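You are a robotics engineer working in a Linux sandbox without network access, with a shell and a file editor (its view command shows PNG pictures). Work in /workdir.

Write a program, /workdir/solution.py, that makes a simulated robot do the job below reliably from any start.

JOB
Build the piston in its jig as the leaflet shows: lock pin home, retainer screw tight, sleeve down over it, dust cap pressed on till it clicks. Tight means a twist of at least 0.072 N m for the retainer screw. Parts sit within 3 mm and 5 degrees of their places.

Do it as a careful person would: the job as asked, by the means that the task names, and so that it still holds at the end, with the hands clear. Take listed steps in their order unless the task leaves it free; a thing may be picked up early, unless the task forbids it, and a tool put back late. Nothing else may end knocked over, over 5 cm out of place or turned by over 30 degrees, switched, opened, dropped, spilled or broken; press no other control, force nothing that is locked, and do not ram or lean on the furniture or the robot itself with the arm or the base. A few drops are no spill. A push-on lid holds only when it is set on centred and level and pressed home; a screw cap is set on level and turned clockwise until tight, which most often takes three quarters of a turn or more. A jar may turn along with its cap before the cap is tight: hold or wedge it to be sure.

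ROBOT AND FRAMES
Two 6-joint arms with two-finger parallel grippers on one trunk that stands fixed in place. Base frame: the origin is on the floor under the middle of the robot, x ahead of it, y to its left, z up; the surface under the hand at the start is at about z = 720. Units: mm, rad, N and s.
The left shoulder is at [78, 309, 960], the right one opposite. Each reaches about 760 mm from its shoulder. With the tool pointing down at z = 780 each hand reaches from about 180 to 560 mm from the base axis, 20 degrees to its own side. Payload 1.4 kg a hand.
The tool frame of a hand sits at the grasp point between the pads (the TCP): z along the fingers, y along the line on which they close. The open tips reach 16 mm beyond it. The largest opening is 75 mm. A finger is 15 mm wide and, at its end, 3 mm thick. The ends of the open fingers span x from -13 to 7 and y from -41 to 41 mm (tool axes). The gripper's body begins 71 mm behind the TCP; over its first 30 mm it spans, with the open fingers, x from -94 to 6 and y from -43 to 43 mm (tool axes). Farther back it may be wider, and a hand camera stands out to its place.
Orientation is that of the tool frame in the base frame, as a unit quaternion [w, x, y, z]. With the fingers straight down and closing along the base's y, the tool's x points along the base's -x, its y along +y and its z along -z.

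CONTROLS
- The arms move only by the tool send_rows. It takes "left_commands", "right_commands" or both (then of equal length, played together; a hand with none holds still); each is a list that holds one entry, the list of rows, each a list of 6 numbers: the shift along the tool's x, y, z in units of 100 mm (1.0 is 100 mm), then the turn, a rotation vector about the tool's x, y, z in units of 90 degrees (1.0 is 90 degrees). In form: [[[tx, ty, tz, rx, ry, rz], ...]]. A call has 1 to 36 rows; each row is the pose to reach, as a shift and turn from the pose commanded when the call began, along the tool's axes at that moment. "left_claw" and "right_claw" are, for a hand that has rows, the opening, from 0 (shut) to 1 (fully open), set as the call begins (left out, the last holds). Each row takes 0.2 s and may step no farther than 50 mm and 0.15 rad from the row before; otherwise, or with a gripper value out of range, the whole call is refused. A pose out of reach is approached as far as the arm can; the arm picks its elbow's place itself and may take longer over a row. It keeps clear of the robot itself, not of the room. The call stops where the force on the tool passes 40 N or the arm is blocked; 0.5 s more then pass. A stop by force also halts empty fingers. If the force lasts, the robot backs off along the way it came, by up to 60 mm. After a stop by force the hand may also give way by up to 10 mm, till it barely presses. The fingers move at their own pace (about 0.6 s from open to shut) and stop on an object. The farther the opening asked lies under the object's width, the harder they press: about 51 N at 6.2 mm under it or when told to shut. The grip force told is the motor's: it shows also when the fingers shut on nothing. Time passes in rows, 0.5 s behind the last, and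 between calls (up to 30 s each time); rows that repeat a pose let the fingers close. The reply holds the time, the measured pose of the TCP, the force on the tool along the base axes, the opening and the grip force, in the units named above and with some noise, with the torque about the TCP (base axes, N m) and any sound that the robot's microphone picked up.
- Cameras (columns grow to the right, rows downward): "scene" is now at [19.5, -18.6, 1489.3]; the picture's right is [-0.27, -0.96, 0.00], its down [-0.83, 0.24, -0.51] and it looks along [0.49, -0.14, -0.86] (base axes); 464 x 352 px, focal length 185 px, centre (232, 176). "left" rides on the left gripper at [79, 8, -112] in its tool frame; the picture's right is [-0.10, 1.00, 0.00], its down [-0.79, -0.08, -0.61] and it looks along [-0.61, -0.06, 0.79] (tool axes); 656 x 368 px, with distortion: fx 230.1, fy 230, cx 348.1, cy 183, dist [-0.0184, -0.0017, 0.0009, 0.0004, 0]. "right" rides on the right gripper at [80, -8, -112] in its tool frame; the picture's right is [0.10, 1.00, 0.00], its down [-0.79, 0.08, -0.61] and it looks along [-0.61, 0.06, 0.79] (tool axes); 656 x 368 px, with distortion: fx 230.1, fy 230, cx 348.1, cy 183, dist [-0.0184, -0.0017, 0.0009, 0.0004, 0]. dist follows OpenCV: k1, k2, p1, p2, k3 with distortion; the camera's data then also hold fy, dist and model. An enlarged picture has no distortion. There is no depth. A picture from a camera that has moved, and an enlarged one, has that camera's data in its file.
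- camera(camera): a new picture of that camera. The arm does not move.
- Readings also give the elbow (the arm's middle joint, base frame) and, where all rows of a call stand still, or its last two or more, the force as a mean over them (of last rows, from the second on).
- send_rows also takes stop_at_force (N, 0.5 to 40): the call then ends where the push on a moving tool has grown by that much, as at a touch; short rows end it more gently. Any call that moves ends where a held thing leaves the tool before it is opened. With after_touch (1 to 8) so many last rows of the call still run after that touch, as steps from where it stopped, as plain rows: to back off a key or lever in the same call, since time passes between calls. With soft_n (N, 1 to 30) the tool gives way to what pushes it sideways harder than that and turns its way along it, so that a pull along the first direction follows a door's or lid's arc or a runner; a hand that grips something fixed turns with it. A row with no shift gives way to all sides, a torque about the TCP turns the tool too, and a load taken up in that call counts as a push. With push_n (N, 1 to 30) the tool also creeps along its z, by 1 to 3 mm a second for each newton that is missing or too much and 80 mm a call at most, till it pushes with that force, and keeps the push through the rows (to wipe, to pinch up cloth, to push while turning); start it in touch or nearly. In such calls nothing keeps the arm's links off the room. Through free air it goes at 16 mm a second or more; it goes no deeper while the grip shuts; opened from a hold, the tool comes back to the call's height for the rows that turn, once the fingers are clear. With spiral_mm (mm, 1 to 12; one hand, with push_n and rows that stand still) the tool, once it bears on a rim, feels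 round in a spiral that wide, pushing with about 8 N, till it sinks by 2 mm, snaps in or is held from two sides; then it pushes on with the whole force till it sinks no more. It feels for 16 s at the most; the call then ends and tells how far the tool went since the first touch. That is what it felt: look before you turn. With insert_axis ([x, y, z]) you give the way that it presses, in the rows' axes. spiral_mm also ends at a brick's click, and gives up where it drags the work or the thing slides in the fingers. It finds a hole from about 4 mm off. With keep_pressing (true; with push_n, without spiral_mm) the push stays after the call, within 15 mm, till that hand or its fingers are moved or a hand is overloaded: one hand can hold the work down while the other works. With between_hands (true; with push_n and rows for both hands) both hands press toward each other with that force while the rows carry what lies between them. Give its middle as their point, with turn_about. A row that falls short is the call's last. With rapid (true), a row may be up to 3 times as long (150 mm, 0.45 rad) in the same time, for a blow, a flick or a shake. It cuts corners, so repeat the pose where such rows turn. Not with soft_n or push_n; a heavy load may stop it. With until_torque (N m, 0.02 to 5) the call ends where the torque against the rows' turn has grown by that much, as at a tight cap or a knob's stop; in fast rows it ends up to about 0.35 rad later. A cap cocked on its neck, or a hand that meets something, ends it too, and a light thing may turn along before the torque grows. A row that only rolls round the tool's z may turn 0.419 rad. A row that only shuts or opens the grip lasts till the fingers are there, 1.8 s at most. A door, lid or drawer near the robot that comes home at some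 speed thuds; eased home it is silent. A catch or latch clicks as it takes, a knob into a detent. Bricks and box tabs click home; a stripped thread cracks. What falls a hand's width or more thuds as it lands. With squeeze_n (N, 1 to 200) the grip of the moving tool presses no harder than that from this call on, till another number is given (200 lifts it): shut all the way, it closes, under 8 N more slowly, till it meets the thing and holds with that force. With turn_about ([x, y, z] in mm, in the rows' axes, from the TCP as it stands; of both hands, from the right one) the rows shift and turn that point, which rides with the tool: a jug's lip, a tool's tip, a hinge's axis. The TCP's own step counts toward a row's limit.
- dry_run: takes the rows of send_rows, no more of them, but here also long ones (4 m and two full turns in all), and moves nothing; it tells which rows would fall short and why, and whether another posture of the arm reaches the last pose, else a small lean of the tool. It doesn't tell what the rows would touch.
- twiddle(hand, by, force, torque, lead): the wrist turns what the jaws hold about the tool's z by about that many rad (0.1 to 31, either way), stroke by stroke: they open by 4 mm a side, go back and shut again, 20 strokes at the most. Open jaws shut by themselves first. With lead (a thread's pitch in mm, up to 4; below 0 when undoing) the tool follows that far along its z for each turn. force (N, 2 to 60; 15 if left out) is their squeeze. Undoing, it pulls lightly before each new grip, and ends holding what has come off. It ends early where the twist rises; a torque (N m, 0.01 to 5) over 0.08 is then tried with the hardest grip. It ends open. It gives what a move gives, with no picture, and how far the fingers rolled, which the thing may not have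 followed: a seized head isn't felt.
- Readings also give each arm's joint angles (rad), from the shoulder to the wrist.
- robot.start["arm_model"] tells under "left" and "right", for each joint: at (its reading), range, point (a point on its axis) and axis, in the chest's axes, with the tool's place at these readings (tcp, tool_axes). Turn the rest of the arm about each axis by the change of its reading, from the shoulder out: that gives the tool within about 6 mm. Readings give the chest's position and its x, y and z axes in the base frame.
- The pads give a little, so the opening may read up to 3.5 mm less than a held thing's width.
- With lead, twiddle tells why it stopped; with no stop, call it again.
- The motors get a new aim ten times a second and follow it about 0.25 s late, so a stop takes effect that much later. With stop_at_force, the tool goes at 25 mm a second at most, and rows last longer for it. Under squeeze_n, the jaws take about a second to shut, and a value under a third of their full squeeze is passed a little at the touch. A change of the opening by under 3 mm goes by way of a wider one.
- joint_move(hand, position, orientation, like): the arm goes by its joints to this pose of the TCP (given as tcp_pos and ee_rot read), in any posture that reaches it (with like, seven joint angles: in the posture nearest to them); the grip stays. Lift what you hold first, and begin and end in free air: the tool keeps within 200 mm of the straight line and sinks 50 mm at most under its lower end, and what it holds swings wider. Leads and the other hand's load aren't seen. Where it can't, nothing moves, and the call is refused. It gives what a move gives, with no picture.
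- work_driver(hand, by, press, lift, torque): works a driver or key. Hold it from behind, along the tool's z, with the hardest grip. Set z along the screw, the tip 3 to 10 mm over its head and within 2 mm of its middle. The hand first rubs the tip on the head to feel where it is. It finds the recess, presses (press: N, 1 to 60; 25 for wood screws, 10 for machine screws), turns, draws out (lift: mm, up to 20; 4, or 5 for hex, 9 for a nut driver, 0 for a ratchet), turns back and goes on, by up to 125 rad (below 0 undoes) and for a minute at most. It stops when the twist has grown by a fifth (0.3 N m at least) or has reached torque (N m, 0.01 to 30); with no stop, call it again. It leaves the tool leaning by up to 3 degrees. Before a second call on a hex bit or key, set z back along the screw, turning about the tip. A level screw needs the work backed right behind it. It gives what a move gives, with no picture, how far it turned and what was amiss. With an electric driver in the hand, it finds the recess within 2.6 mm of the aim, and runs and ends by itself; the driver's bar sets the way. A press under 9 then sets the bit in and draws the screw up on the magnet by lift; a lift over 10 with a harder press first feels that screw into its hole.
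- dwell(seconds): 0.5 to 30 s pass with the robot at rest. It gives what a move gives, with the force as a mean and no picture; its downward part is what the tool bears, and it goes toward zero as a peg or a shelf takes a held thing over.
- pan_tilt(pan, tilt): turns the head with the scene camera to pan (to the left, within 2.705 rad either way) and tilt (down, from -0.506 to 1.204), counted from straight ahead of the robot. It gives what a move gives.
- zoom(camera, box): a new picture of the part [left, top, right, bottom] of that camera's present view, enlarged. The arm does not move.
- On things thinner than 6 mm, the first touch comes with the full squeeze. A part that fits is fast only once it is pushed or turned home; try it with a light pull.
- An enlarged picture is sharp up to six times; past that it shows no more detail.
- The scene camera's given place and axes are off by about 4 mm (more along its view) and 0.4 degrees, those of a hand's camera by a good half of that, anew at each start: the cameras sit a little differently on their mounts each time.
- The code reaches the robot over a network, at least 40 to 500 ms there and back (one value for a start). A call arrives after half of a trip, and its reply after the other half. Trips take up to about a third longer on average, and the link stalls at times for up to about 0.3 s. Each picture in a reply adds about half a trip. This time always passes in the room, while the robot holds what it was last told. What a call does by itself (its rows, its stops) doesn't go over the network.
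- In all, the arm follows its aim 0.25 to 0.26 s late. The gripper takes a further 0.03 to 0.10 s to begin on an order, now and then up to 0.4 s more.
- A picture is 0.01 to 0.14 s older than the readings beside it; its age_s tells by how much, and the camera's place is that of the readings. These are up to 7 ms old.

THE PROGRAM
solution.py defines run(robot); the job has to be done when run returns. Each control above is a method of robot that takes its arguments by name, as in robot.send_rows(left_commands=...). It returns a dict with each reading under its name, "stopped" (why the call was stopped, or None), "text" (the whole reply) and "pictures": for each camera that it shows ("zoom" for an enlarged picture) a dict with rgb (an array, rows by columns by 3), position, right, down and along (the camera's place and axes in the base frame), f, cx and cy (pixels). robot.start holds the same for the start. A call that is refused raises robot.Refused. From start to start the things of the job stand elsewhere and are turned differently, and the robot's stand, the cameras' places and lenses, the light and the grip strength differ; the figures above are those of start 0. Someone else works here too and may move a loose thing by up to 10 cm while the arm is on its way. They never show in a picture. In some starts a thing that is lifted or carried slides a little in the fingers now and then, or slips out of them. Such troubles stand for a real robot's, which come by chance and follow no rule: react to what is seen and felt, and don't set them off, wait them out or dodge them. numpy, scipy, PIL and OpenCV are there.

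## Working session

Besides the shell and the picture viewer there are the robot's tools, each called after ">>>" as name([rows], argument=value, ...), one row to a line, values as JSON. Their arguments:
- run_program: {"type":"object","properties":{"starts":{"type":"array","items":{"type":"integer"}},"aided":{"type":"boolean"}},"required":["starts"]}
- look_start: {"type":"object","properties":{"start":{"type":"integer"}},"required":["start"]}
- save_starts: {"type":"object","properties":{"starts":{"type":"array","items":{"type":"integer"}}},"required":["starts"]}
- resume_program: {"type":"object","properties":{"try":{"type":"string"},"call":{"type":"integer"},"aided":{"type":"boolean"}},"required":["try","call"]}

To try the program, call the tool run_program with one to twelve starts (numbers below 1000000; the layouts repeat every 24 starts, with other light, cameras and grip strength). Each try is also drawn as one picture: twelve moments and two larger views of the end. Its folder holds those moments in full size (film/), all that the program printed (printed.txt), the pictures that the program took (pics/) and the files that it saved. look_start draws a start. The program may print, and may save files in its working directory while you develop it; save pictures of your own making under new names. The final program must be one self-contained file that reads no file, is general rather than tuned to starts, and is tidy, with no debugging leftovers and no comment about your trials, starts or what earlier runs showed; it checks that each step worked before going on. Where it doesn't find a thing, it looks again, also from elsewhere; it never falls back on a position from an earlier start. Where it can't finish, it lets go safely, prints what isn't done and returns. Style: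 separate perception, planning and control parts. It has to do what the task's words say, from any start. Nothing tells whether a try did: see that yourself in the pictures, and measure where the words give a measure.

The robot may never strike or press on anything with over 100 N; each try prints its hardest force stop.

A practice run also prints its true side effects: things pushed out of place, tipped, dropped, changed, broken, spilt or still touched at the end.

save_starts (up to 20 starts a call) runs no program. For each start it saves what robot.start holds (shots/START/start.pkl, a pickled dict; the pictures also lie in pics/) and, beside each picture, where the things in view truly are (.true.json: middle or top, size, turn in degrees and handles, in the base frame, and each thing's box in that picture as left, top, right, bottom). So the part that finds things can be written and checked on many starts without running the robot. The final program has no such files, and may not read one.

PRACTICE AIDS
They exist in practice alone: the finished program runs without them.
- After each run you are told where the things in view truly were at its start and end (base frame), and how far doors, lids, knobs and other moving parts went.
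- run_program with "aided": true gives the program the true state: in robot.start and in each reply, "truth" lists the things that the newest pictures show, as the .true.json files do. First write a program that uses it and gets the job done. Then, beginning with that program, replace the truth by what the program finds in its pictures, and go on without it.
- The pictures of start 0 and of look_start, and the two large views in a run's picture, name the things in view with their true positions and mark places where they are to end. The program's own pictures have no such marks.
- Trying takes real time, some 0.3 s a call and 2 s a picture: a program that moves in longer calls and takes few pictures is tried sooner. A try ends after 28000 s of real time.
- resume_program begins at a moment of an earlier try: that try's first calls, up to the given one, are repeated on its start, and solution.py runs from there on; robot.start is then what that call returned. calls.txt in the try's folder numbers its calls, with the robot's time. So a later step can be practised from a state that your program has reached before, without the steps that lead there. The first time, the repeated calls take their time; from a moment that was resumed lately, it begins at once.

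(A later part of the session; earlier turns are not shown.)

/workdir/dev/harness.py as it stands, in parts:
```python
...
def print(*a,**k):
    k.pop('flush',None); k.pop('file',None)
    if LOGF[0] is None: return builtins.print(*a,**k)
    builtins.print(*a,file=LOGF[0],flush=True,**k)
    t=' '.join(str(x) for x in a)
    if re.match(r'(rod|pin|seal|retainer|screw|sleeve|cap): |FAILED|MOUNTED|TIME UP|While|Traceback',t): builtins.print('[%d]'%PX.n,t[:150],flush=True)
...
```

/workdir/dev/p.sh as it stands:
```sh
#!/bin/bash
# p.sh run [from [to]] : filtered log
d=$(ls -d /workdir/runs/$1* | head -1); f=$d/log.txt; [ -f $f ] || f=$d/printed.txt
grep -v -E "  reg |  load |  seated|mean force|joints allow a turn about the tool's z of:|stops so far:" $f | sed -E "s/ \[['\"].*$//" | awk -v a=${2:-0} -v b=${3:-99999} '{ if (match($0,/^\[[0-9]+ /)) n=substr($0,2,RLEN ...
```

```bash
cd /workdir; sed -n '120,124p;176,179p' runs/033_start22/calls.txt | cut -c1-700; W=175 X="line [lr]" dev/p.sh 033_start22 189 292;  grep -E "^\[(113|121|128|148|156|163|176|183) " runs/033_start22/log.txt | grep -E "load|reg" | cut -c1-170
```

```text
120 372.7 s zoom
121 373.2 s zoom
122 379.1 s send_rows
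123 381.2 s send_rows
124 382.5 s send_rows
176 474.9 s zoom
177 480.0 s send_rows
178 482.1 s send_rows
179 483.4 s send_rows
[189 488s] measure rod tip [ 2.59 -0.36 71.53] axis [-0.11  0.14] spin 0.6
[195 506s] line_up True lead 1 miss [ 0.72  0.06  0.56 -0.27 -0.15 -0.  ]
[199 506s] measure rod tip [-0.09 -1.58 68.37] axis [-0.41  0.17] spin -0.2
[209 533s] line_up True lead 1 miss [-1.37  0.99  1.03  0.47  1.02  0.33]
[213 533s] measure rod tip [ 2.84 -1.58 69.36] axis [-1.34  0.9 ] spin -0.1
[220 556s] line_up True lead 1 miss [-0.3   0.88  0.54  0.23  0.62  0.01]
[224 556s] measure rod tip [ 2.15 -1.12 68.27] axis [-0.92  0.47] spin -0.3
[224 556s] line_up False lead 1 miss [-1.66  0.44  1.19  0.12  0.53  0.37]
[225 560s] advance (1.0,) off [ 1.98 -1.36  2.28] rot [-0.36 -0.76 -0.47]
[226 562s] advance (3.0,) off [ 1.82 -1.5   2.08] rot [-0.32 -0.75 -0.46]
[231 563s] measure rod tip [ 2.46 -1.65 64.6 ] axis [-0.75  0.38] spin -0.2
[238 581s] measure rod tip [ 2.74 -3.03 78.15] axis [-0.42  1.06] spin -0.7
[244 601s] line_up True lead 1 miss [-0.08  0.54  0.61  0.29 -0.28  0.46]
[248 601s] measure rod tip [ 1.87 -1.   69.05] axis [-0.16  0.75] spin -1.2
[254 621s] line_up True lead 1 miss [-0.28  1.3   0.17  1.11 -0.24  0.18]
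[258 621s] measure rod tip [ 1.44 -2.36 71.11] axis [-0.22  1.38] spin -0.4
[258 621s] line_up False lead 1 miss [-0.24  1.54  0.19  1.13 -0.24  0.42]
[259 629s] advance (1.0,) off [ 2.82 -3.27  8.98] rot [-1.57 -0.46 -0.4 ]
[260 631s] advance (3.0,) off [ 4.39 -4.53  9.3 ] rot [-1.74 -0.77 -0.39]
[265 633s] measure rod tip [ 5.36 -5.54 72.02] axis [-0.85  1.91] spin -0.3
[271 643s] measure rod tip [ 3.16 -2.96 87.2 ] axis [-1.02  0.79] spin -0.0
[275 660s] line_up True lead 1 miss [-0.71 -0.01  0.6  -0.48 -0.44  0.12]
[279 660s] measure rod tip [ 1.32 -1.63 69.14] axis [-0.12 -0.21] spin -0.1
[279 660s] line_up False lead 1 miss [-0.48  0.93  0.78 -0.65 -0.35  0.13]
[280 664s] advance (1.0,) off [ 1.67 -1.93  1.5 ] rot [ 0.33  0.04 -0.08]
[281 666s]   lean F 0.0 off [ 0.6  -1.31 -6.03] rot [ 0.16 -0.02 -0.11] read [ 5.3 -5.   0.3]
[282 668s]   lean F 0.0 off [ 0.78 -1.23 -2.68] rot [-0.01 -0.1  -0.12] read [ 3.2 -3.4 -0.7]
[283 670s]   lean F 0.0 off [ 0.38 -0.89  0.57] rot [-0.02 -0.1  -0.13] read [ 2.8 -2.2 -0.1]
[284 672s]   lean F 0.0 off [ 0.88 -0.17  2.36] rot [-0.05 -0.25 -0.01] read [0.3 0.6 1.4]
[285 674s]   lean F 0.0 off [ 0.09 -0.49 -1.4 ] rot [-0.06 -0.23 -0.02] read [0.3 0.2 0.3]
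[286 676s]   lean F 0.0 off [ 0.63 -0.01 -0.79] rot [ 0.1  -0.06  0.03] read [-4.4  2.7 -0.4]
[286 676s] feed None left -1.8
[291 677s] measure rod tip [ 1.34 -0.4   8.  ] axis [-0.34 -0.03] spin 0.0
[113 356s]   load rod 2 edges [0.46 0.41] change [ 0.31  0.22 -0.27] [-0.17  0.48  0.11] w 45.9
[121 372s]   load rod 2 edges [0.45 0.41] change [-0.19 -0.32  0.31] [0.15 0.22 0.09] w 45.9
[128 382s]   load rod 2 edges [0.44 0.4 ] change [ 0.05  0.12 -0.25] [-0.12 -0.08 -0.04] w 45.9
[148 423s]   load rod 2 edges [0.45 0.4 ] change [0.13 0.09 0.16] [-0.22  0.05 -0.28] w 45.9
[156 437s]   load rod 2 edges [0.46 0.41] change [ 0.22  0.27 -0.23] [-0.16  0.08 -0.04] w 45.9
[163 447s]   load rod 2 edges [0.42 0.43] change [-0.28 -0.4   0.21] [0.24 0.   0.11] w 45.9
[176 474s]   load rod 2 edges [0.47 0.45] change [ 0.47  0.23 -0.28] [-0.46  0.48 -0.27] w 45.9
[183 483s]   load rod 2 edges [0.47 0.47] change [-0.03  0.26 -0.12] [-0.1  -0.28 -0.07] w 45.9
```

```bash
cd /workdir; python3 - <<'EOF'
import numpy as np
np.set_printoptions(precision=2,suppress=True,linewidth=220,sign=' ',floatmode='fixed')
L=[l.split() for l in open('runs/033_start22/lag.txt')]
k=0
for l in L:
    if l[0]!='left': continue
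    x=np.array(l[2:],float).reshape(6,6); k+=1
    if 17<k<75: print(k,l[1][:5],'q',np.degrees(x[0,:3]).round(1),'aim-q',np.degrees(x[1]-x[0])[1:5],'w',x[2,1:5].astype(int),'lag',np.degrees(x[3,1:5]),'dr',np.degrees(x[4,1:5]),'b',np.degrees(x[5,1:5]))
EOF
```

```text
18 follo q [-34.00  31.10  20.10] aim-q [ 1.05  0.43 -0.25  0.18] w [ 1  1 -1  0] lag [ 0.29 -0.52  0.41  0.14] dr [-0.21 -0.04 -0.07  0.04] b [ 0.98  0.98  0.59  0.89]
19 follo q [-39.90  60.70 -53.90] aim-q [ 1.10 -1.50 -1.02  0.63] w [ 1 -1 -1  1] lag [ 0.21 -0.40 -0.54 -0.30] dr [-0.13 -0.29  0.04  0.04] b [ 1.03  0.81  0.52  0.89]
20 follo q [-39.90  60.70 -51.60] aim-q [-1.91  1.25 -1.71 -1.05] w [ 0  1 -1 -1] lag [-0.76  0.78 -0.80 -0.18] dr [-0.08 -0.48 -0.22 -0.04] b [ 1.07  0.94  0.69  0.83]
21 nudge q [-39.70  60.70 -50.00] aim-q [ 0.63 -0.84  0.77 -0.22] w [ 1  1  0  0] lag [-0.13 -1.93  1.37 -0.13] dr [-0.30 -0.10 -0.60 -0.09] b [ 1.07  1.19  0.95  0.86]
22 nudge q [-39.70  60.50 -50.70] aim-q [-0.09 -0.36 -0.47  0.80] w [ 1  0  0  1] lag [-0.79  0.67  0.13  0.02] dr [-0.34 -1.03 -0.60 -0.09] b [ 1.05  0.58  0.95  0.86]
23 nudge q [-39.80  59.40 -49.70] aim-q [ 0.27 -0.49 -0.11 -0.08] w [ 1  1  0  0] lag [ 0.20 -0.04  0.49  0.00] dr [-0.72 -1.03 -0.60 -0.08] b [ 0.79  0.58  0.95  0.87]
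24 nudge q [-39.80  59.40 -49.80] aim-q [-0.63  0.18 -0.61 -0.10] w [ 0  1  0  0] lag [ 0.04  0.64 -0.01 -0.02] dr [-0.67 -1.04 -0.60 -0.08] b [ 0.83  0.57  0.95  0.87]
25 nudge q [-39.50  59.40 -49.40] aim-q [-0.69  0.29 -0.57 -0.09] w [ 0  1  0  0] lag [-0.03  0.24  0.03 -0.01] dr [-0.67 -0.73 -0.60 -0.08] b [ 0.83  0.77  0.95  0.87]
26 nudge q [-39.60  59.40 -48.60] aim-q [-0.65 -0.47 -0.15 -0.08] w [ 0  1  0  0] lag [ 0.01 -0.62  0.45 -0.00] dr [-0.67 -0.66 -0.60 -0.08] b [ 0.83  0.82  0.95  0.87]
27 nudge q [-39.60  59.20 -48.10] aim-q [-0.06 -1.48  0.09 -0.15] w [ 1  0  0  0] lag [-0.21 -0.52  0.70 -0.07] dr [-0.67 -0.96 -0.60 -0.08] b [ 0.83  0.62  0.95  0.87]
28 nudge q [-39.70  58.00 -47.40] aim-q [ 0.60 -0.57 -0.14 -0.07] w [ 1  1  0  0] lag [ 0.54 -0.23  0.47  0.01] dr [-0.73 -0.96 -0.60 -0.08] b [ 0.79  0.62  0.95  0.87]
29 nudge q [-39.60  58.00 -47.20] aim-q [ 0.65 -0.07 -0.30 -0.09] w [ 1  1  0  0] lag [ 0.16  0.38  0.30 -0.01] dr [-0.47 -1.02 -0.60 -0.08] b [ 0.96  0.58  0.95  0.87]
30 nudge q [-39.70  57.90 -46.40] aim-q [-0.33 -0.29 -0.36 -0.07] w [ 0  1  0  0] lag [ 0.09 -0.14  0.24  0.02] dr [-0.43 -0.84 -0.60 -0.08] b [ 0.99  0.70  0.95  0.87]
31 nudge q [-39.80  61.30 -54.00] aim-q [ 0.89 -0.07 -0.32 -0.10] w [ 1  1  0  0] lag [ 0.33  0.14  0.28 -0.02] dr [-0.43 -0.88 -0.60 -0.08] b [ 0.99  0.67  0.95  0.87]
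32 nudge q [-39.90  61.30 -53.10] aim-q [ 1.02 -0.60 -0.06 -0.10] w [ 1  1  0  0] lag [ 0.19 -0.46  0.54 -0.02] dr [-0.27 -0.84 -0.60 -0.08] b [ 1.09  0.70  0.95  0.87]
33 nudge q [-40.00  60.50 -52.20] aim-q [ 1.39 -1.03  0.27 -0.08] w [ 1  1  0  0] lag [ 0.47 -0.52  0.87  0.00] dr [-0.22 -1.06 -0.60 -0.08] b [ 1.13  0.55  0.95  0.87]
34 nudge q [-39.90  60.30 -50.90] aim-q [ 1.35 -1.34  0.22 -0.07] w [ 1  1  0  0] lag [ 0.06 -0.41  0.82  0.01] dr [ 0.01 -1.31 -0.60 -0.08] b [ 1.28  0.39  0.95  0.87]
35 nudge q [-40.00  59.80 -50.90] aim-q [ 1.32 -0.51 -0.20 -0.06] w [ 1  1  0  0] lag [ 0.01  0.74  0.40  0.02] dr [ 0.03 -1.61 -0.60 -0.08] b [ 1.29  0.35  0.95  0.87]
36 nudge q [-40.00  59.80 -50.50] aim-q [ 1.07  0.19 -0.42 -0.12] w [ 1  1  0  0] lag [-0.25  0.85  0.18 -0.04] dr [ 0.03 -1.25 -0.60 -0.08] b [ 1.29  0.59  0.95  0.87]
37 nudge q [-40.00  59.50 -49.70] aim-q [ 1.12  0.41 -0.38 -0.08] w [ 1  1  0  0] lag [-0.09  0.39  0.22  0.00] dr [-0.04 -0.84 -0.60 -0.08] b [ 1.25  0.86  0.95  0.87]
38 nudge q [-39.80  59.50 -49.70] aim-q [ 0.95  0.91 -0.74 -0.10] w [ 1  1  0  0] lag [-0.22  0.57 -0.14 -0.01] dr [-0.06 -0.65 -0.60 -0.08] b [ 1.23  0.99  0.95  0.87]
39 nudge q [-40.10  59.40 -48.60] aim-q [-0.03  0.06 -0.26  0.01] w [ 0  1  0  0] lag [ 0.09 -0.74  0.34  0.09] dr [-0.12 -0.38 -0.60 -0.08] b [ 1.19  1.17  0.95  0.87]
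40 nudge q [-39.80  58.90 -48.50] aim-q [ 1.20 -0.81 -0.24 -0.11] w [ 1  0  0  0] lag [ 0.13 -0.08  0.36 -0.03] dr [-0.12 -0.73 -0.60 -0.08] b [ 1.19  0.93  0.95  0.87]
41 nudge q [-39.70  58.80 -47.10] aim-q [ 0.01 -0.82 -0.05 -0.13] w [ 0  1  0  0] lag [ 0.10 -1.03  0.56 -0.05] dr [-0.09 -0.73 -0.60 -0.08] b [ 1.22  0.93  0.95  0.87]
42 nudge q [-39.80  58.60 -47.20] aim-q [ 0.81 -1.14 -0.17 -0.07] w [ 1  0  0  0] lag [-0.32  0.08  0.43  0.01] dr [-0.09 -1.22 -0.60 -0.08] b [ 1.22  0.61  0.95  0.87]
43 nudge q [-39.40  58.20 -47.30] aim-q [ 0.99 -0.08 -0.50 -0.00] w [ 1  1  0  0] lag [ 0.01  0.54  0.10  0.08] dr [-0.17 -1.22 -0.60 -0.08] b [ 1.16  0.61  0.95  0.87]
44 nudge q [-39.60  58.10 -46.40] aim-q [-0.04 -0.48 -0.25 -0.09] w [ 0  1  0  0] lag [ 0.13 -0.29  0.36 -0.01] dr [-0.17 -0.97 -0.60 -0.08] b [ 1.16  0.78  0.95  0.87]
45 nudge q [-39.80  61.10 -53.80] aim-q [ 1.19  0.23 -0.68 -0.19] w [ 1  1  0  0] lag [ 0.20  0.56 -0.07 -0.11] dr [-0.17 -1.05 -0.60 -0.08] b [ 1.16  0.72  0.95  0.87]
46 nudge q [-39.80  61.10 -52.90] aim-q [ 1.25 -0.38 -0.18 -0.06] w [ 1  1  0  0] lag [ 0.17 -0.50  0.43  0.02] dr [-0.12 -0.78 -0.60 -0.08] b [ 1.19  0.90  0.95  0.87]
47 nudge q [-39.90  60.60 -52.60] aim-q [-0.20 -0.34 -0.56 -0.03] w [ 0  0  0  0] lag [-0.13  0.67  0.04  0.05] dr [-0.07 -1.02 -0.60 -0.08] b [ 1.23  0.74  0.95  0.87]
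48 nudge q [-40.00  60.50 -50.90] aim-q [ 1.10 -1.02  0.07 -0.14] w [ 1  1  0  0] lag [-0.06 -0.74  0.67 -0.06] dr [-0.07 -1.02 -0.60 -0.08] b [ 1.23  0.74  0.95  0.87]
49 nudge q [-40.00  60.30 -51.00] aim-q [ 0.75 -0.54 -0.22 -0.07] w [ 1  1  0  0] lag [-0.38  0.33  0.39  0.01] dr [-0.08 -1.37 -0.60 -0.08] b [ 1.22  0.51  0.95  0.87]
50 nudge q [-40.00  59.70 -50.30] aim-q [ 0.84 -0.36 -0.41 -0.02] w [ 1  1  0  0] lag [ 0.01  0.25  0.20  0.06] dr [-0.27 -1.22 -0.60 -0.08] b [ 1.09  0.61  0.95  0.87]
51 nudge q [-39.80  59.60 -50.40] aim-q [-0.21  0.02 -0.57 -0.09] w [ 0  1  0  0] lag [ 0.06  0.51  0.03 -0.01] dr [-0.26 -1.15 -0.60 -0.08] b [ 1.10  0.66  0.95  0.87]
52 nudge q [-40.00  59.60 -49.50] aim-q [-0.28 -0.44 -0.42 -0.10] w [ 0  1  0  0] lag [-0.02 -0.36  0.18 -0.02] dr [-0.26 -0.90 -0.60 -0.08] b [ 1.10  0.82  0.95  0.87]
53 nudge q [-39.90  59.60 -49.90] aim-q [ 0.65 -0.77 -0.44 -0.09] w [ 1  0  0  0] lag [-0.18  0.30  0.16 -0.01] dr [-0.26 -1.08 -0.60 -0.08] b [ 1.10  0.70  0.95  0.87]
54 nudge q [-39.90  59.30 -49.70] aim-q [ 0.65  0.14 -0.32 -0.09] w [ 1  1  0  0] lag [-0.10  0.51  0.28 -0.01] dr [-0.31 -1.08 -0.60 -0.08] b [ 1.06  0.70  0.95  0.87]
55 nudge q [-40.00  59.20 -48.40] aim-q [ 0.57 -0.37 -0.21 -0.16] w [ 1  1  0  0] lag [-0.13 -0.41  0.39 -0.08] dr [-0.34 -0.83 -0.60 -0.08] b [ 1.05  0.87  0.95  0.87]
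56 nudge q [-39.90  59.20 -49.00] aim-q [ 0.28 -0.45 -0.46  0.01] w [ 1  0  0  0] lag [-0.37  0.57  0.15  0.09] dr [-0.38 -1.03 -0.60 -0.08] b [ 1.02  0.74  0.95  0.87]
57 nudge q [-39.90  58.70 -48.00] aim-q [ 0.39 -0.40 -0.21 -0.10] w [ 1  1  0  0] lag [ 0.04 -0.11  0.39 -0.02] dr [-0.55 -1.03 -0.60 -0.08] b [ 0.90  0.74  0.95  0.87]
58 nudge q [-39.90  58.40 -47.20] aim-q [ 0.36 -0.66 -0.18 -0.08] w [ 1  1  0  0] lag [-0.01 -0.32  0.43  0.00] dr [-0.54 -1.06 -0.60 -0.08] b [ 0.91  0.72  0.95  0.87]
59 nudge q [-39.90  58.20 -47.00] aim-q [ 0.32 -0.36 -0.17 -0.08] w [ 1  1  0  0] lag [-0.05  0.12  0.44 -0.00] dr [-0.54 -1.14 -0.60 -0.08] b [ 0.91  0.66  0.95  0.87]
60 nudge q [-39.80  57.80 -47.00] aim-q [ 0.47  0.20 -0.51 -0.16] w [ 1  1  0  0] lag [ 0.13  0.63  0.09 -0.08] dr [-0.56 -1.11 -0.60 -0.08] b [ 0.90  0.68  0.95  0.87]
61 nudge q [-39.90  57.70 -45.60] aim-q [-0.45 -0.56 -0.25 -0.01] w [ 0  1  0  0] lag [ 0.07 -0.63  0.35  0.07] dr [-0.52 -0.81 -0.60 -0.08] b [ 0.92  0.88  0.95  0.87]
62 nudge q [-39.80  57.70 -45.70] aim-q [ 0.18 -1.04 -0.29 -0.07] w [ 1  0  0  0] lag [-0.22  0.08  0.31  0.01] dr [-0.52 -1.11 -0.60 -0.08] b [ 0.92  0.68  0.95  0.87]
63 nudge q [-39.80  57.70 -45.90] aim-q [ 0.10  0.10 -0.44 -0.10] w [ 1  1  0  0] lag [-0.20  0.53  0.16 -0.02] dr [-0.58 -1.11 -0.60 -0.08] b [ 0.88  0.68  0.95  0.87]
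64 nudge q [-39.80  57.50 -45.10] aim-q [ 0.11 -0.05 -0.30 -0.11] w [ 1  1  0  0] lag [-0.11 -0.04  0.30 -0.03] dr [-0.64 -0.86 -0.60 -0.08] b [ 0.85  0.85  0.95  0.87]
65 nudge q [-39.90  58.30 -48.50] aim-q [ 1.22 -0.87  0.65 -0.17] w [ 1  1  1  0] lag [ 1.06 -0.85  0.30 -0.09] dr [-0.66 -0.87 -0.60 -0.08] b [ 0.83  0.84  0.95  0.87]
66 nudge q [-39.90  58.80 -48.80] aim-q [ 1.32 -0.80 -0.08 -0.08] w [ 1  1  0  0] lag [ 0.31 -0.10  0.44  0.00] dr [-0.16 -1.27 -0.52 -0.08] b [ 1.17  0.57  1.00  0.87]
67 nudge q [-39.90  58.70 -48.30] aim-q [ 0.01 -0.79 -0.09 -0.08] w [ 0  1  0  0] lag [ 0.09 -0.04  0.43  0.01] dr [-0.07 -1.30 -0.52 -0.08] b [ 1.22  0.55  1.00  0.87]
68 nudge q [-39.90  58.70 -48.50] aim-q [ 0.95  0.07 -0.38 -0.07] w [ 1  1  0  0] lag [-0.20  0.83  0.14  0.02] dr [-0.07 -1.31 -0.52 -0.08] b [ 1.22  0.55  1.00  0.87]
69 nudge q [-39.90  58.30 -47.10] aim-q [ 1.19 -0.50 -0.05 -0.11] w [ 1  1  0  0] lag [ 0.12 -0.40  0.47 -0.02] dr [-0.13 -0.91 -0.52 -0.08] b [ 1.19  0.81  1.00  0.87]
70 nudge q [-39.90  61.10 -52.90] aim-q [ 0.98 -0.84 -0.51  0.68] w [ 1  0  0  1] lag [-0.14  0.26  0.02 -0.11] dr [-0.09 -1.11 -0.52 -0.08] b [ 1.21  0.68  1.00  0.87]
71 nudge q [-39.90  61.10 -51.80] aim-q [ 0.86 -1.28 -0.04 -0.12] w [ 1  1  0  0] lag [-0.19 -0.86  0.49 -0.01] dr [-0.13 -1.11 -0.52 -0.11] b [ 1.19  0.68  1.00  0.85]
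72 nudge q [-39.90  61.00 -52.50] aim-q [ 0.38 -0.80 -0.06 -0.06] w [ 1  0  0  0] lag [-0.59  0.72  0.46  0.05] dr [-0.18 -1.52 -0.52 -0.11] b [ 1.15  0.41  1.00  0.85]
73 nudge q [-40.00  60.70 -52.20] aim-q [ 0.03 -0.03 -0.26 -0.12] w [ 1  1  0  0] lag [-0.47  0.98  0.27 -0.01] dr [-0.46 -1.42 -0.52 -0.11] b [ 0.96  0.41  1.00  0.85]
74 nudge q [-40.00  59.90 -50.90] aim-q [ 0.21  0.01 -0.25 -0.14] w [ 1  1  0  0] lag [ 0.08  0.23  0.27 -0.03] dr [-0.69 -0.95 -0.52 -0.11] b [ 0.81  0.72  1.00  0.85]
```

```bash
cd /workdir; python3 - <<'EOF'
import numpy as np,glob
np.set_printoptions(precision=2,suppress=True,linewidth=220)
P=[[] for _ in range(6)]; S=[[] for _ in range(6)]
for f in glob.glob('runs/03[23]*/lag.txt'):
    prev={}
    for l in open(f):
        l=l.split(); x=np.array(l[2:],float).reshape(6,6); q,aim,w,lag,dr,b=x
        if l[1]!='nudge': prev.pop(l[0],None); continue
        p=prev.get(l[0])
        for j in range(6):
            if w[j]==0:
                S[j].append(np.degrees([dr[j],lag[j]]))
                if p is not None and p[2,j]==0: P[j].append(np.degrees([p[3,j],lag[j]]))
        prev[l[0]]=x
for j in range(6):
    s=np.array(S[j]); p=np.array(P[j])
    big=abs(p[:,0])>.15
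    print(j,len(s),'creep rms %.2f'%s[:,1].std(),'share>0.15: %.2f'%(abs(s[:,1])>.15).mean(),'droop mean %.2f sd %.2f'%(s[:,0].mean(),s[:,0].std()),'slope on droop %.2f'%np.polyfit(s[:,0],s[:,1],1)[0],'| next/prev when prev big: n %d %.2f'%(big.sum(),(p[big,0]@p[big,1])/max(p[big,0]@p[big,0],1e-9)))
    for lo,hi in ((-3,-.6),(-.6,-.3),(-.3,0),(0,.3),(.3,.6),(.6,3)):
        m=(s[:,0]>=lo)&(s[:,0]<hi)
        if m.sum()>3: print('     droop',lo,hi,m.sum(),'creep %.2f +- %.2f'%(s[m,1].mean(),s[m,1].std()))
EOF
```

```text
0 925 creep rms 0.06 share>0.15: 0.02 droop mean 0.02 sd 0.08 slope on droop -0.22 | next/prev when prev big: n 14 0.18
     droop -0.3 0 322 creep 0.04 +- 0.06
     droop 0 0.3 603 creep 0.01 +- 0.06
1 554 creep rms 0.08 share>0.15: 0.03 droop mean -0.13 sd 0.26 slope on droop -0.03 | next/prev when prev big: n 8 0.55
     droop -3 -0.6 36 creep 0.03 +- 0.04
     droop -0.6 -0.3 105 creep 0.03 +- 0.11
     droop -0.3 0 222 creep 0.01 +- 0.07
     droop 0 0.3 175 creep 0.01 +- 0.07
     droop 0.3 0.6 16 creep -0.00 +- 0.03
2 386 creep rms 0.24 share>0.15: 0.28 droop mean -0.21 sd 0.33 slope on droop -0.33 | next/prev when prev big: n 23 0.34
     droop -3 -0.6 40 creep 0.22 +- 0.31
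     droop -0.6 -0.3 107 creep 0.05 +- 0.24
     droop -0.3 0 135 creep -0.02 +- 0.16
     droop 0 0.3 84 creep -0.08 +- 0.19
     droop 0.3 0.6 17 creep -0.26 +- 0.30
3 1043 creep rms 0.21 share>0.15: 0.36 droop mean -0.17 sd 0.31 slope on droop -0.28 | next/prev when prev big: n 266 0.47
     droop -3 -0.6 114 creep 0.18 +- 0.25
     droop -0.6 -0.3 215 creep 0.24 +- 0.21
     droop -0.3 0 377 creep 0.06 +- 0.15
     droop 0 0.3 286 creep -0.01 +- 0.17
     droop 0.3 0.6 51 creep -0.16 +- 0.18
4 887 creep rms 0.07 share>0.15: 0.03 droop mean 0.00 sd 0.18 slope on droop -0.04 | next/prev when prev big: n 10 -0.03
     droop -0.6 -0.3 6 creep -0.00 +- 0.03
     droop -0.3 0 520 creep 0.01 +- 0.06
     droop 0 0.3 332 creep -0.01 +- 0.07
     droop 0.3 0.6 7 creep 0.00 +- 0.07
     droop 0.6 3 22 creep -0.01 +- 0.07
5 202 creep rms 0.15 share>0.15: 0.14 droop mean -0.01 sd 0.20 slope on droop -0.59 | next/prev when prev big: n 3 0.03
     droop -0.3 0 131 creep 0.01 +- 0.06
     droop 0 0.3 52 creep -0.04 +- 0.12
     droop 0.3 0.6 18 creep -0.42 +- 0.13
```

```bash
cd /workdir; python3 - <<'EOF'
import numpy as np,glob
np.set_printoptions(precision=2,suppress=True,linewidth=220)
for f in sorted(glob.glob('runs/03[23]*/lag.txt')):
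    out=f[5:16]
    for side in ('left','right'):
        X=np.array([np.array(l.split()[2:],float).reshape(6,6) for l in open(f) if l.startswith(side+' nudge')])
        A=np.array([np.array(l.split()[2:],float).reshape(6,6) for l in open(f) if l.startswith(side)])
        for j in (1,2,3):
            e=[np.degrees((A[:,1,j]-A[:,0,j])[A[:,2,j]==w]) for w in (1,-1)]
            out+=' | %s%d %.2f+-%.2f'%(side[0],j,(np.median(e[0])+np.median(e[1]))/2,(np.median(e[0])-np.median(e[1]))/2)
            if j==3 and len(X):
                m=X[:,2,j]==0
                out+=' (dr %.2f cr %.2f n%d)'%(np.degrees(X[m,4,j]).mean(),np.degrees(X[m,3,j]).mean(),m.sum())
    print(out)
EOF
```

```text
032_start12 | l1 0.13+-1.15 | l2 -0.13+-0.77 | l3 -0.20+-0.88 (dr -0.38 cr 0.00 n9) | r1 -0.14+-1.47 | r2 -0.19+-0.76 | r3 -0.25+-0.73 (dr -0.16 cr 0.10 n43)
032_start13 | l1 0.09+-1.00 | l2 -0.24+-0.71 | l3 -0.19+-0.89 (dr -0.72 cr 0.03 n11) | r1 -0.11+-1.40 | r2 -0.32+-0.71 | r3 0.07+-0.81 (dr 0.08 cr -0.01 n76)
032_start14 | l1 0.13+-1.05 | l2 -0.06+-0.78 | l3 -0.13+-0.95 (dr 0.09 cr -0.19 n6) | r1 -0.02+-1.18 | r2 0.04+-0.53 | r3 -0.21+-0.79 (dr -0.33 cr 0.20 n87)
032_start15 | l1 0.13+-1.13 | l2 -0.09+-0.75 | l3 -0.11+-0.82 (dr -0.61 cr 0.00 n4) | r1 -0.18+-1.40 | r2 -0.19+-0.57 | r3 -0.16+-0.69 (dr -0.16 cr 0.13 n84)
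032_start16 | l1 0.19+-1.10 | l2 -0.09+-0.78 | l3 -0.22+-0.95 (dr nan cr nan n0) | r1 -0.28+-1.46 | r2 -0.22+-0.65 | r3 -0.00+-0.67 (dr -0.10 cr 0.04 n83)
032_start17 | l1 0.11+-1.09 | l2 -0.14+-0.72 | l3 -0.08+-0.70 (dr -0.23 cr 0.10 n7) | r1 -0.27+-1.45 | r2 -0.07+-0.64 | r3 -0.13+-0.58 (dr 0.15 cr -0.04 n59)
033_start18 | l1 -0.02+-1.20 | l2 -0.09+-0.79 | l3 -0.13+-0.83 (dr -0.33 cr 0.03 n30) | r1 0.06+-1.08 | r2 -0.14+-0.70 | r3 -0.12+-0.68 (dr -0.13 cr 0.05 n51)
033_start19 | l1 0.07+-1.12 | l2 -0.32+-0.67 | l3 -0.04+-0.86 (dr -0.25 cr 0.01 n13) | r1 -0.13+-1.39 | r2 -0.41+-0.78 | r3 -0.07+-0.71 (dr -0.02 cr -0.01 n69)
033_start20 | l1 -0.05+-1.24 | l2 -0.39+-0.50 | l3 -0.02+-0.80 (dr 0.06 cr 0.03 n58) | r1 0.08+-1.16 | r2 -0.27+-0.82 | r3 -0.02+-0.88 (dr -0.16 cr 0.10 n12)
033_start21 | l1 -0.22+-1.13 | l2 0.08+-0.75 | l3 -0.28+-0.78 (dr -0.39 cr 0.10 n67) | r1 0.09+-1.15 | r2 -0.26+-0.76 | r3 -0.18+-0.86 (dr -0.19 cr 0.12 n21)
033_start22 | l1 0.11+-0.87 | l2 -0.50+-0.68 | l3 -0.06+-0.75 (dr -0.37 cr 0.22 n88) | r1 -0.13+-1.40 | r2 -0.34+-0.79 | r3 -0.08+-0.84 (dr 0.01 cr 0.12 n58)
033_start23 | l1 -0.14+-1.31 | l2 -0.09+-0.85 | l3 -0.35+-1.00 (dr -1.06 cr 0.06 n24) | r1 -0.29+-1.52 | r2 -0.12+-0.66 | r3 -0.33+-0.59 (dr -0.18 cr 0.07 n83)<stdin>:13: RuntimeWarning: Mean of empty slice.
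numpy/_core/_methods.py:144: RuntimeWarning: invalid value encountered in scalar divide
  ret = ret.dtype.type(ret / rcount)
```

```bash
cd /workdir; cat dev/ed.py; grep -n "droop" src/*.py | cut -c1-170; cat src/40_planner.py
```

```text
def sub(f,*pairs):
    f='/workdir/'+('src/' if f[0].isdigit() else '')+f; s=open(f).read()
    for a,b in pairs:
        assert s.count(a)==1,(f,a,s.count(a)); s=s.replace(a,b)
    open(f,'w').write(s)
def cut(f,start,end,new):
    """replace from the text start up to (not including) the text end; end None = end of file"""
    f='/workdir/'+('src/' if f[0].isdigit() else '')+f; s=open(f).read(); assert s.count(start)==1,(start,s.count(start)); i=s.index(start); j=len(s) if end is None else s.index(end,i+1)
    open(f,'w').write(s[:i]+new+s[j:])
src/50_arm.py:14:    """An arm and its gripper. It keeps track of what was commanded, and allows for the joints' friction and droop."""
src/50_arm.py:29:        self.droop, self.band, self.play = np.zeros(6), self.BAND.copy(), np.zeros(6)
src/50_arm.py:78:        T = self.kinematics.pose(q + self.droop)
src/50_arm.py:82:                                        like=self.kinematics.to_readings(q + self.droop)))
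src/50_arm.py:83:        self.aim = q + self.droop
src/50_arm.py:100:                moved = np.clip(q, self.aim - self.droop - self.band, self.aim - self.droop + self.band)
src/50_arm.py:121:        return q + self.droop + ways * (self.band + self.model.SLACK) + (ways == 0) * self.play
src/50_arm.py:128:        """Learns droop and friction from where joints that came along these ways through free air have stopped."""
src/50_arm.py:132:        self.droop, self.band = self.droop + lag - ways * (band - self.band), band
src/50_arm.py:134:        self.droop = np.clip(np.clip(self.droop, strain - 1.5 * self.band, strain + 1.5 * self.band), -2.5 * DEG, 2.5 * DEG)
src/50_arm.py:136:            self.droop = np.zeros(6)
src/50_arm.py:249:        strain = (self.aim - self.q - self.droop - ways * self.band) / self.JITTER
src/50_arm.py:258:        self.send(np.linspace(self.aim, self.q + self.droop, 4)[1:], **options)
src/50_arm.py:261:        self.send([self.q + self.droop] * 7, opening, **options)
# ======================================================================================================
# Planning
# ======================================================================================================

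LEVERS = np.array([500, 500, 400, 280, 280, 170])
ROOM = [Prism(shift([0, 0, 700]), [183, 450, 200]), Prism(shift([0, 0, 1200]), [60, 60, 400], 60),
        Prism(shift([900, 0, 900]), [100, 900, 400])]
FAR = 60.0


class Planner:
    """Finds postures and ways that keep the arms clear of the things, of the room and of each other."""

    def __init__(self, bench, arms):
        self.bench, self.arms = bench, arms
        self.random = np.random.default_rng(0)

    def load_balls(self, arm):
        if arm.load is None:
            return NO_BALLS
        skin = place(arm.grip, self.bench.shapes[arm.load].skin)
        return np.c_[skin, np.ones(len(skin))][::1 + len(skin) // 60]

    def taken_up_by(self, arm):
        """The balls that cover an arm where it is and where it is about to go."""
        spots, sizes = arm.model.balls(np.array([arm.posture, *arm.reserved]), arm.width, self.load_balls(arm))
        return spots.reshape(-1, 3), np.tile(sizes, len(spots))

    def clearance(self, arm, q, opening=None, extra=None, but=(), alone=False):
        """For each posture, the least distance of arm, hand and load from all but the things in but (up to FAR)."""
        q = np.atleast_2d(q)
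        least = np.full(len(q), -FAR)
        ok = self.within_range(arm, q)
        if ok.any():
            centres, radii = arm.model.balls(q[ok], arm.width if opening is None else opening,
                                             self.load_balls(arm) if extra is None else extra)
            gaps = np.minimum(centres[..., 2] - TABLE - radii, FAR)
            radii = np.broadcast_to(radii, gaps.shape)
            squares = (centres ** 2).sum(-1)
            for prism in self.bench.prisms(but) + ROOM:
                middle = prism.pose[:3, 3]
                near = squares - 2 * centres @ middle + middle @ middle < (norm(prism.half) + radii + gaps) ** 2
                near[:, :3] = False
                if near.any():
                    gaps[near] = np.minimum(gaps[near], prism.distance(centres[near]) - radii[near])
            least[ok] = gaps.min(1)
            if not alone:
                spots, sizes = self.taken_up_by(arm.other)
                apart = np.sqrt(abs(squares[..., None] - 2 * centres @ spots.T + (spots ** 2).sum(1)))
                least[ok] = np.minimum(least[ok], (apart - sizes - radii[..., None]).min((1, 2)) - 10)
        return least

    def risk(self, arm, q, opening):
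        """A cost for postures near to the things that a touch would upset; their places are known only from afar."""
        centres, radii = arm.model.balls(q, opening)
        prisms = self.bench.prisms([name for name in self.bench.poses if name not in ("driver", "leaflet")])
        gaps = np.min([(prism.distance(centres) - radii).min(1) for prism in prisms], 0, initial=FAR)
        return 4 * np.exp(-np.maximum(gaps, 0) / 5)

    @staticmethod
    def within_range(arm, q, slack=0.04):
        return arm.kinematics.slack(q) > slack

    def route(self, arm, goal, margin=25.0):
        """Postures that lead to the goal; close to both ends the margin shrinks to what is there."""
        ends = np.array([arm.posture, goal])
        poses, room = arm.model.tool(ends), self.clearance(arm, ends)
        nodes = np.vstack([ends, self.stopovers(arm, poses, margin)])
        lengths = norm((nodes[:, None] - nodes) * LEVERS, axis=2) + 30
        checked = set()
        for _ in range(150):
            total, previous = dijkstra(lengths, indices=0, return_predecessors=True)
            if total[1] > 1e6:
                break
            stops = [1]
            while stops[0]:
                stops.insert(0, previous[stops[0]])
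            for a, b in zip(stops, stops[1:]):
                if (a, b) not in checked:
                    q = np.linspace(nodes[a], nodes[b], int(lengths[a, b] / 14) + 2)
                    away = norm(arm.model.tool(q)[:, None, :3, 3] - poses[:, :3, 3], axis=2)
                    if (self.clearance(arm, q) < np.minimum(margin, (room - 1.5 + 0.25 * away).min(1))).any():
                        lengths[a, b] = lengths[b, a] = 1e7
                        break
                    checked.add((a, b))
            else:
                return nodes[stops[1:]]
        if margin > 15:
            return self.route(arm, goal, 14.0)
        raise NoWay(f"no free way for the {arm.side} arm")

    def stopovers(self, arm, ends, margin):
        """Free postures above and behind both ends of a way, and scattered between them."""
        random, count = self.random, 150
        inward = unit((arm.kinematics.base - ends[:, :3, 3]) * [1, 1, 0])
        near = [shift(up * Z + back * inward[i]) @ ends[i] for i in (0, 1) for up, back in
                ((30, 0), (60, 0), (110, 0), (180, 0), (40, 40), (90, 60), (160, 90), (0, 60), (30, 130))]
        near += [T @ shift(-back * Z) for T in ends for back in (40, 90)]
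        poses = between(ends[0], ends[1], count - 1)
        poses[:, :3, :3] = rotation(np.outer(random.normal(0, 0.4, count), Z)) @ poses[:, :3, :3]
        poses[:, :3, 3] += random.normal(0, 90, (count, 3)) + 60 * Z + 70 * inward.mean(0)
        q = arm.model.solve(np.vstack([near, poses]), 1)
        needed = np.r_[np.full(len(near), min(margin, 8)), np.full(count, margin + 5)]
        return q[self.clearance(arm, q) > needed][:70]

    def viewpoints(self, arm, target, distances, margin=25.0, lift=(12, 26), but=(), count=1500):
        """Free postures, and their cameras' places, from which the hand's camera sees a target past its fingers."""
        random = self.random
        wrist = random.uniform([-1.5, -1.0, -1.9], [0.3, 1.0, 1.9], (count, 3))
        R = spin(Z, bearing(target - arm.kinematics.base)) @ spin(Y, wrist[:, 0]) @ spin(X, wrist[:, 1]) @ spin(Z, wrist[:, 2]) @ DOWN
        aside, up = random.uniform(-0.3, 0.3, count), random.uniform(*lift, count) * DEG
        seen_at = unit(np.c_[aside, -np.tan(up), np.ones(count)]) * random.uniform(*distances, (count, 1))
        q = arm.model.solve(shift(target) @ R @ shift(-place(arm.model.mount, seen_at)), 1)
        q = q[self.within_range(arm, q, 0.1)]
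        q = q[self.clearance(arm, q) > margin]
        eyes = (arm.model.tool(q) @ arm.model.mount)[:, :3, 3]
        clear = ~self.things_hide(eyes, target, but) & ~self.arm_hides(arm.other, eyes, target)
        return q[clear], eyes[clear]

    def lookout(self, arm, target, but):
        """A new posture from which a hand sees the target from low down and across the other hand's line of sight."""
        across = bearing(arm.other.camera[:3, 3] - target)
        for margin in (30, 18):
            q, eyes = self.viewpoints(arm, target, (165, 260), margin, but=but, count=3000)
            if len(q):
                way = unit(eyes - target)
                cost = 2 * np.cos(bearing(way) - across) ** 2 + 6 * (way[:, 2] - 0.42) ** 2 + norm(eyes - target, axis=1) / 120
                cost += 2 * np.maximum(way[:, 0] - 0.2, 0) + 0.15 / arm.kinematics.slack(q)
                cost += np.exp(-(norm(eyes - arm.camera[:3, 3], axis=1) / 70) ** 2)
                return q[cost.argmin()]
        return None

    def overlook(self, target, distances, slope, but=()):
        """The hand, and its posture, that sees a spot on the table from most nearly that slope; None for both if none does."""
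        best = (0.7, None, None)
        for arm in self.arms:
            q, eyes = self.viewpoints(arm, target, distances, 35, but=but)
            cost = abs(unit(eyes - target)[:, 2] - np.sin(slope)) + 0.03 / arm.kinematics.slack(q)
            if len(q) and cost.min() < best[0]:
                best = cost.min(), arm, q[cost.argmin()]
        return best[1:]

    def things_hide(self, eyes, target, but=()):
        """For which of the eyes a thing stands before the target."""
        lines = target + unit(eyes - target)[:, None] * np.arange(12, 130, 8)[:, None]
        return np.any([prism.distance(lines).min(1) < 2 for prism in self.bench.prisms(but)], 0)

    @staticmethod
    def arm_hides(arm, eyes, target):
        ways = unit(eyes - target)
        spots, sizes = arm.model.balls(arm.posture, arm.width)
        along = np.clip(ways @ (spots - target).T, 0, norm(eyes - target, axis=1)[:, None])
        gaps = norm(target + along[..., None] * ways[:, None] - spots, axis=2) - sizes
        return ((gaps < np.minimum(6, 0.2 * along)) & (along > 4)).any(1)
```

```bash
cd /workdir; ls; wc -l src/*.py; diff -r src /tmp/src_033 && echo same
```

```text
build.py
dev
pics
runs
shots
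solution.py
src
start0
    27 src/00_head.py
   109 src/10_geometry.py
   135 src/20_shapes.py
   185 src/21_things.py
    77 src/22_kinematics.py
   238 src/23_parts.py
   102 src/24_arm_model.py
   280 src/30_vision.py
   128 src/31_find.py
   328 src/32_eyes.py
   154 src/40_planner.py
   228 src/41_grasps.py
   278 src/50_arm.py
   120 src/60_cell.py
   126 src/61_handling.py
   180 src/62_fitting.py
   101 src/70_job.py
  2796 total
same
```

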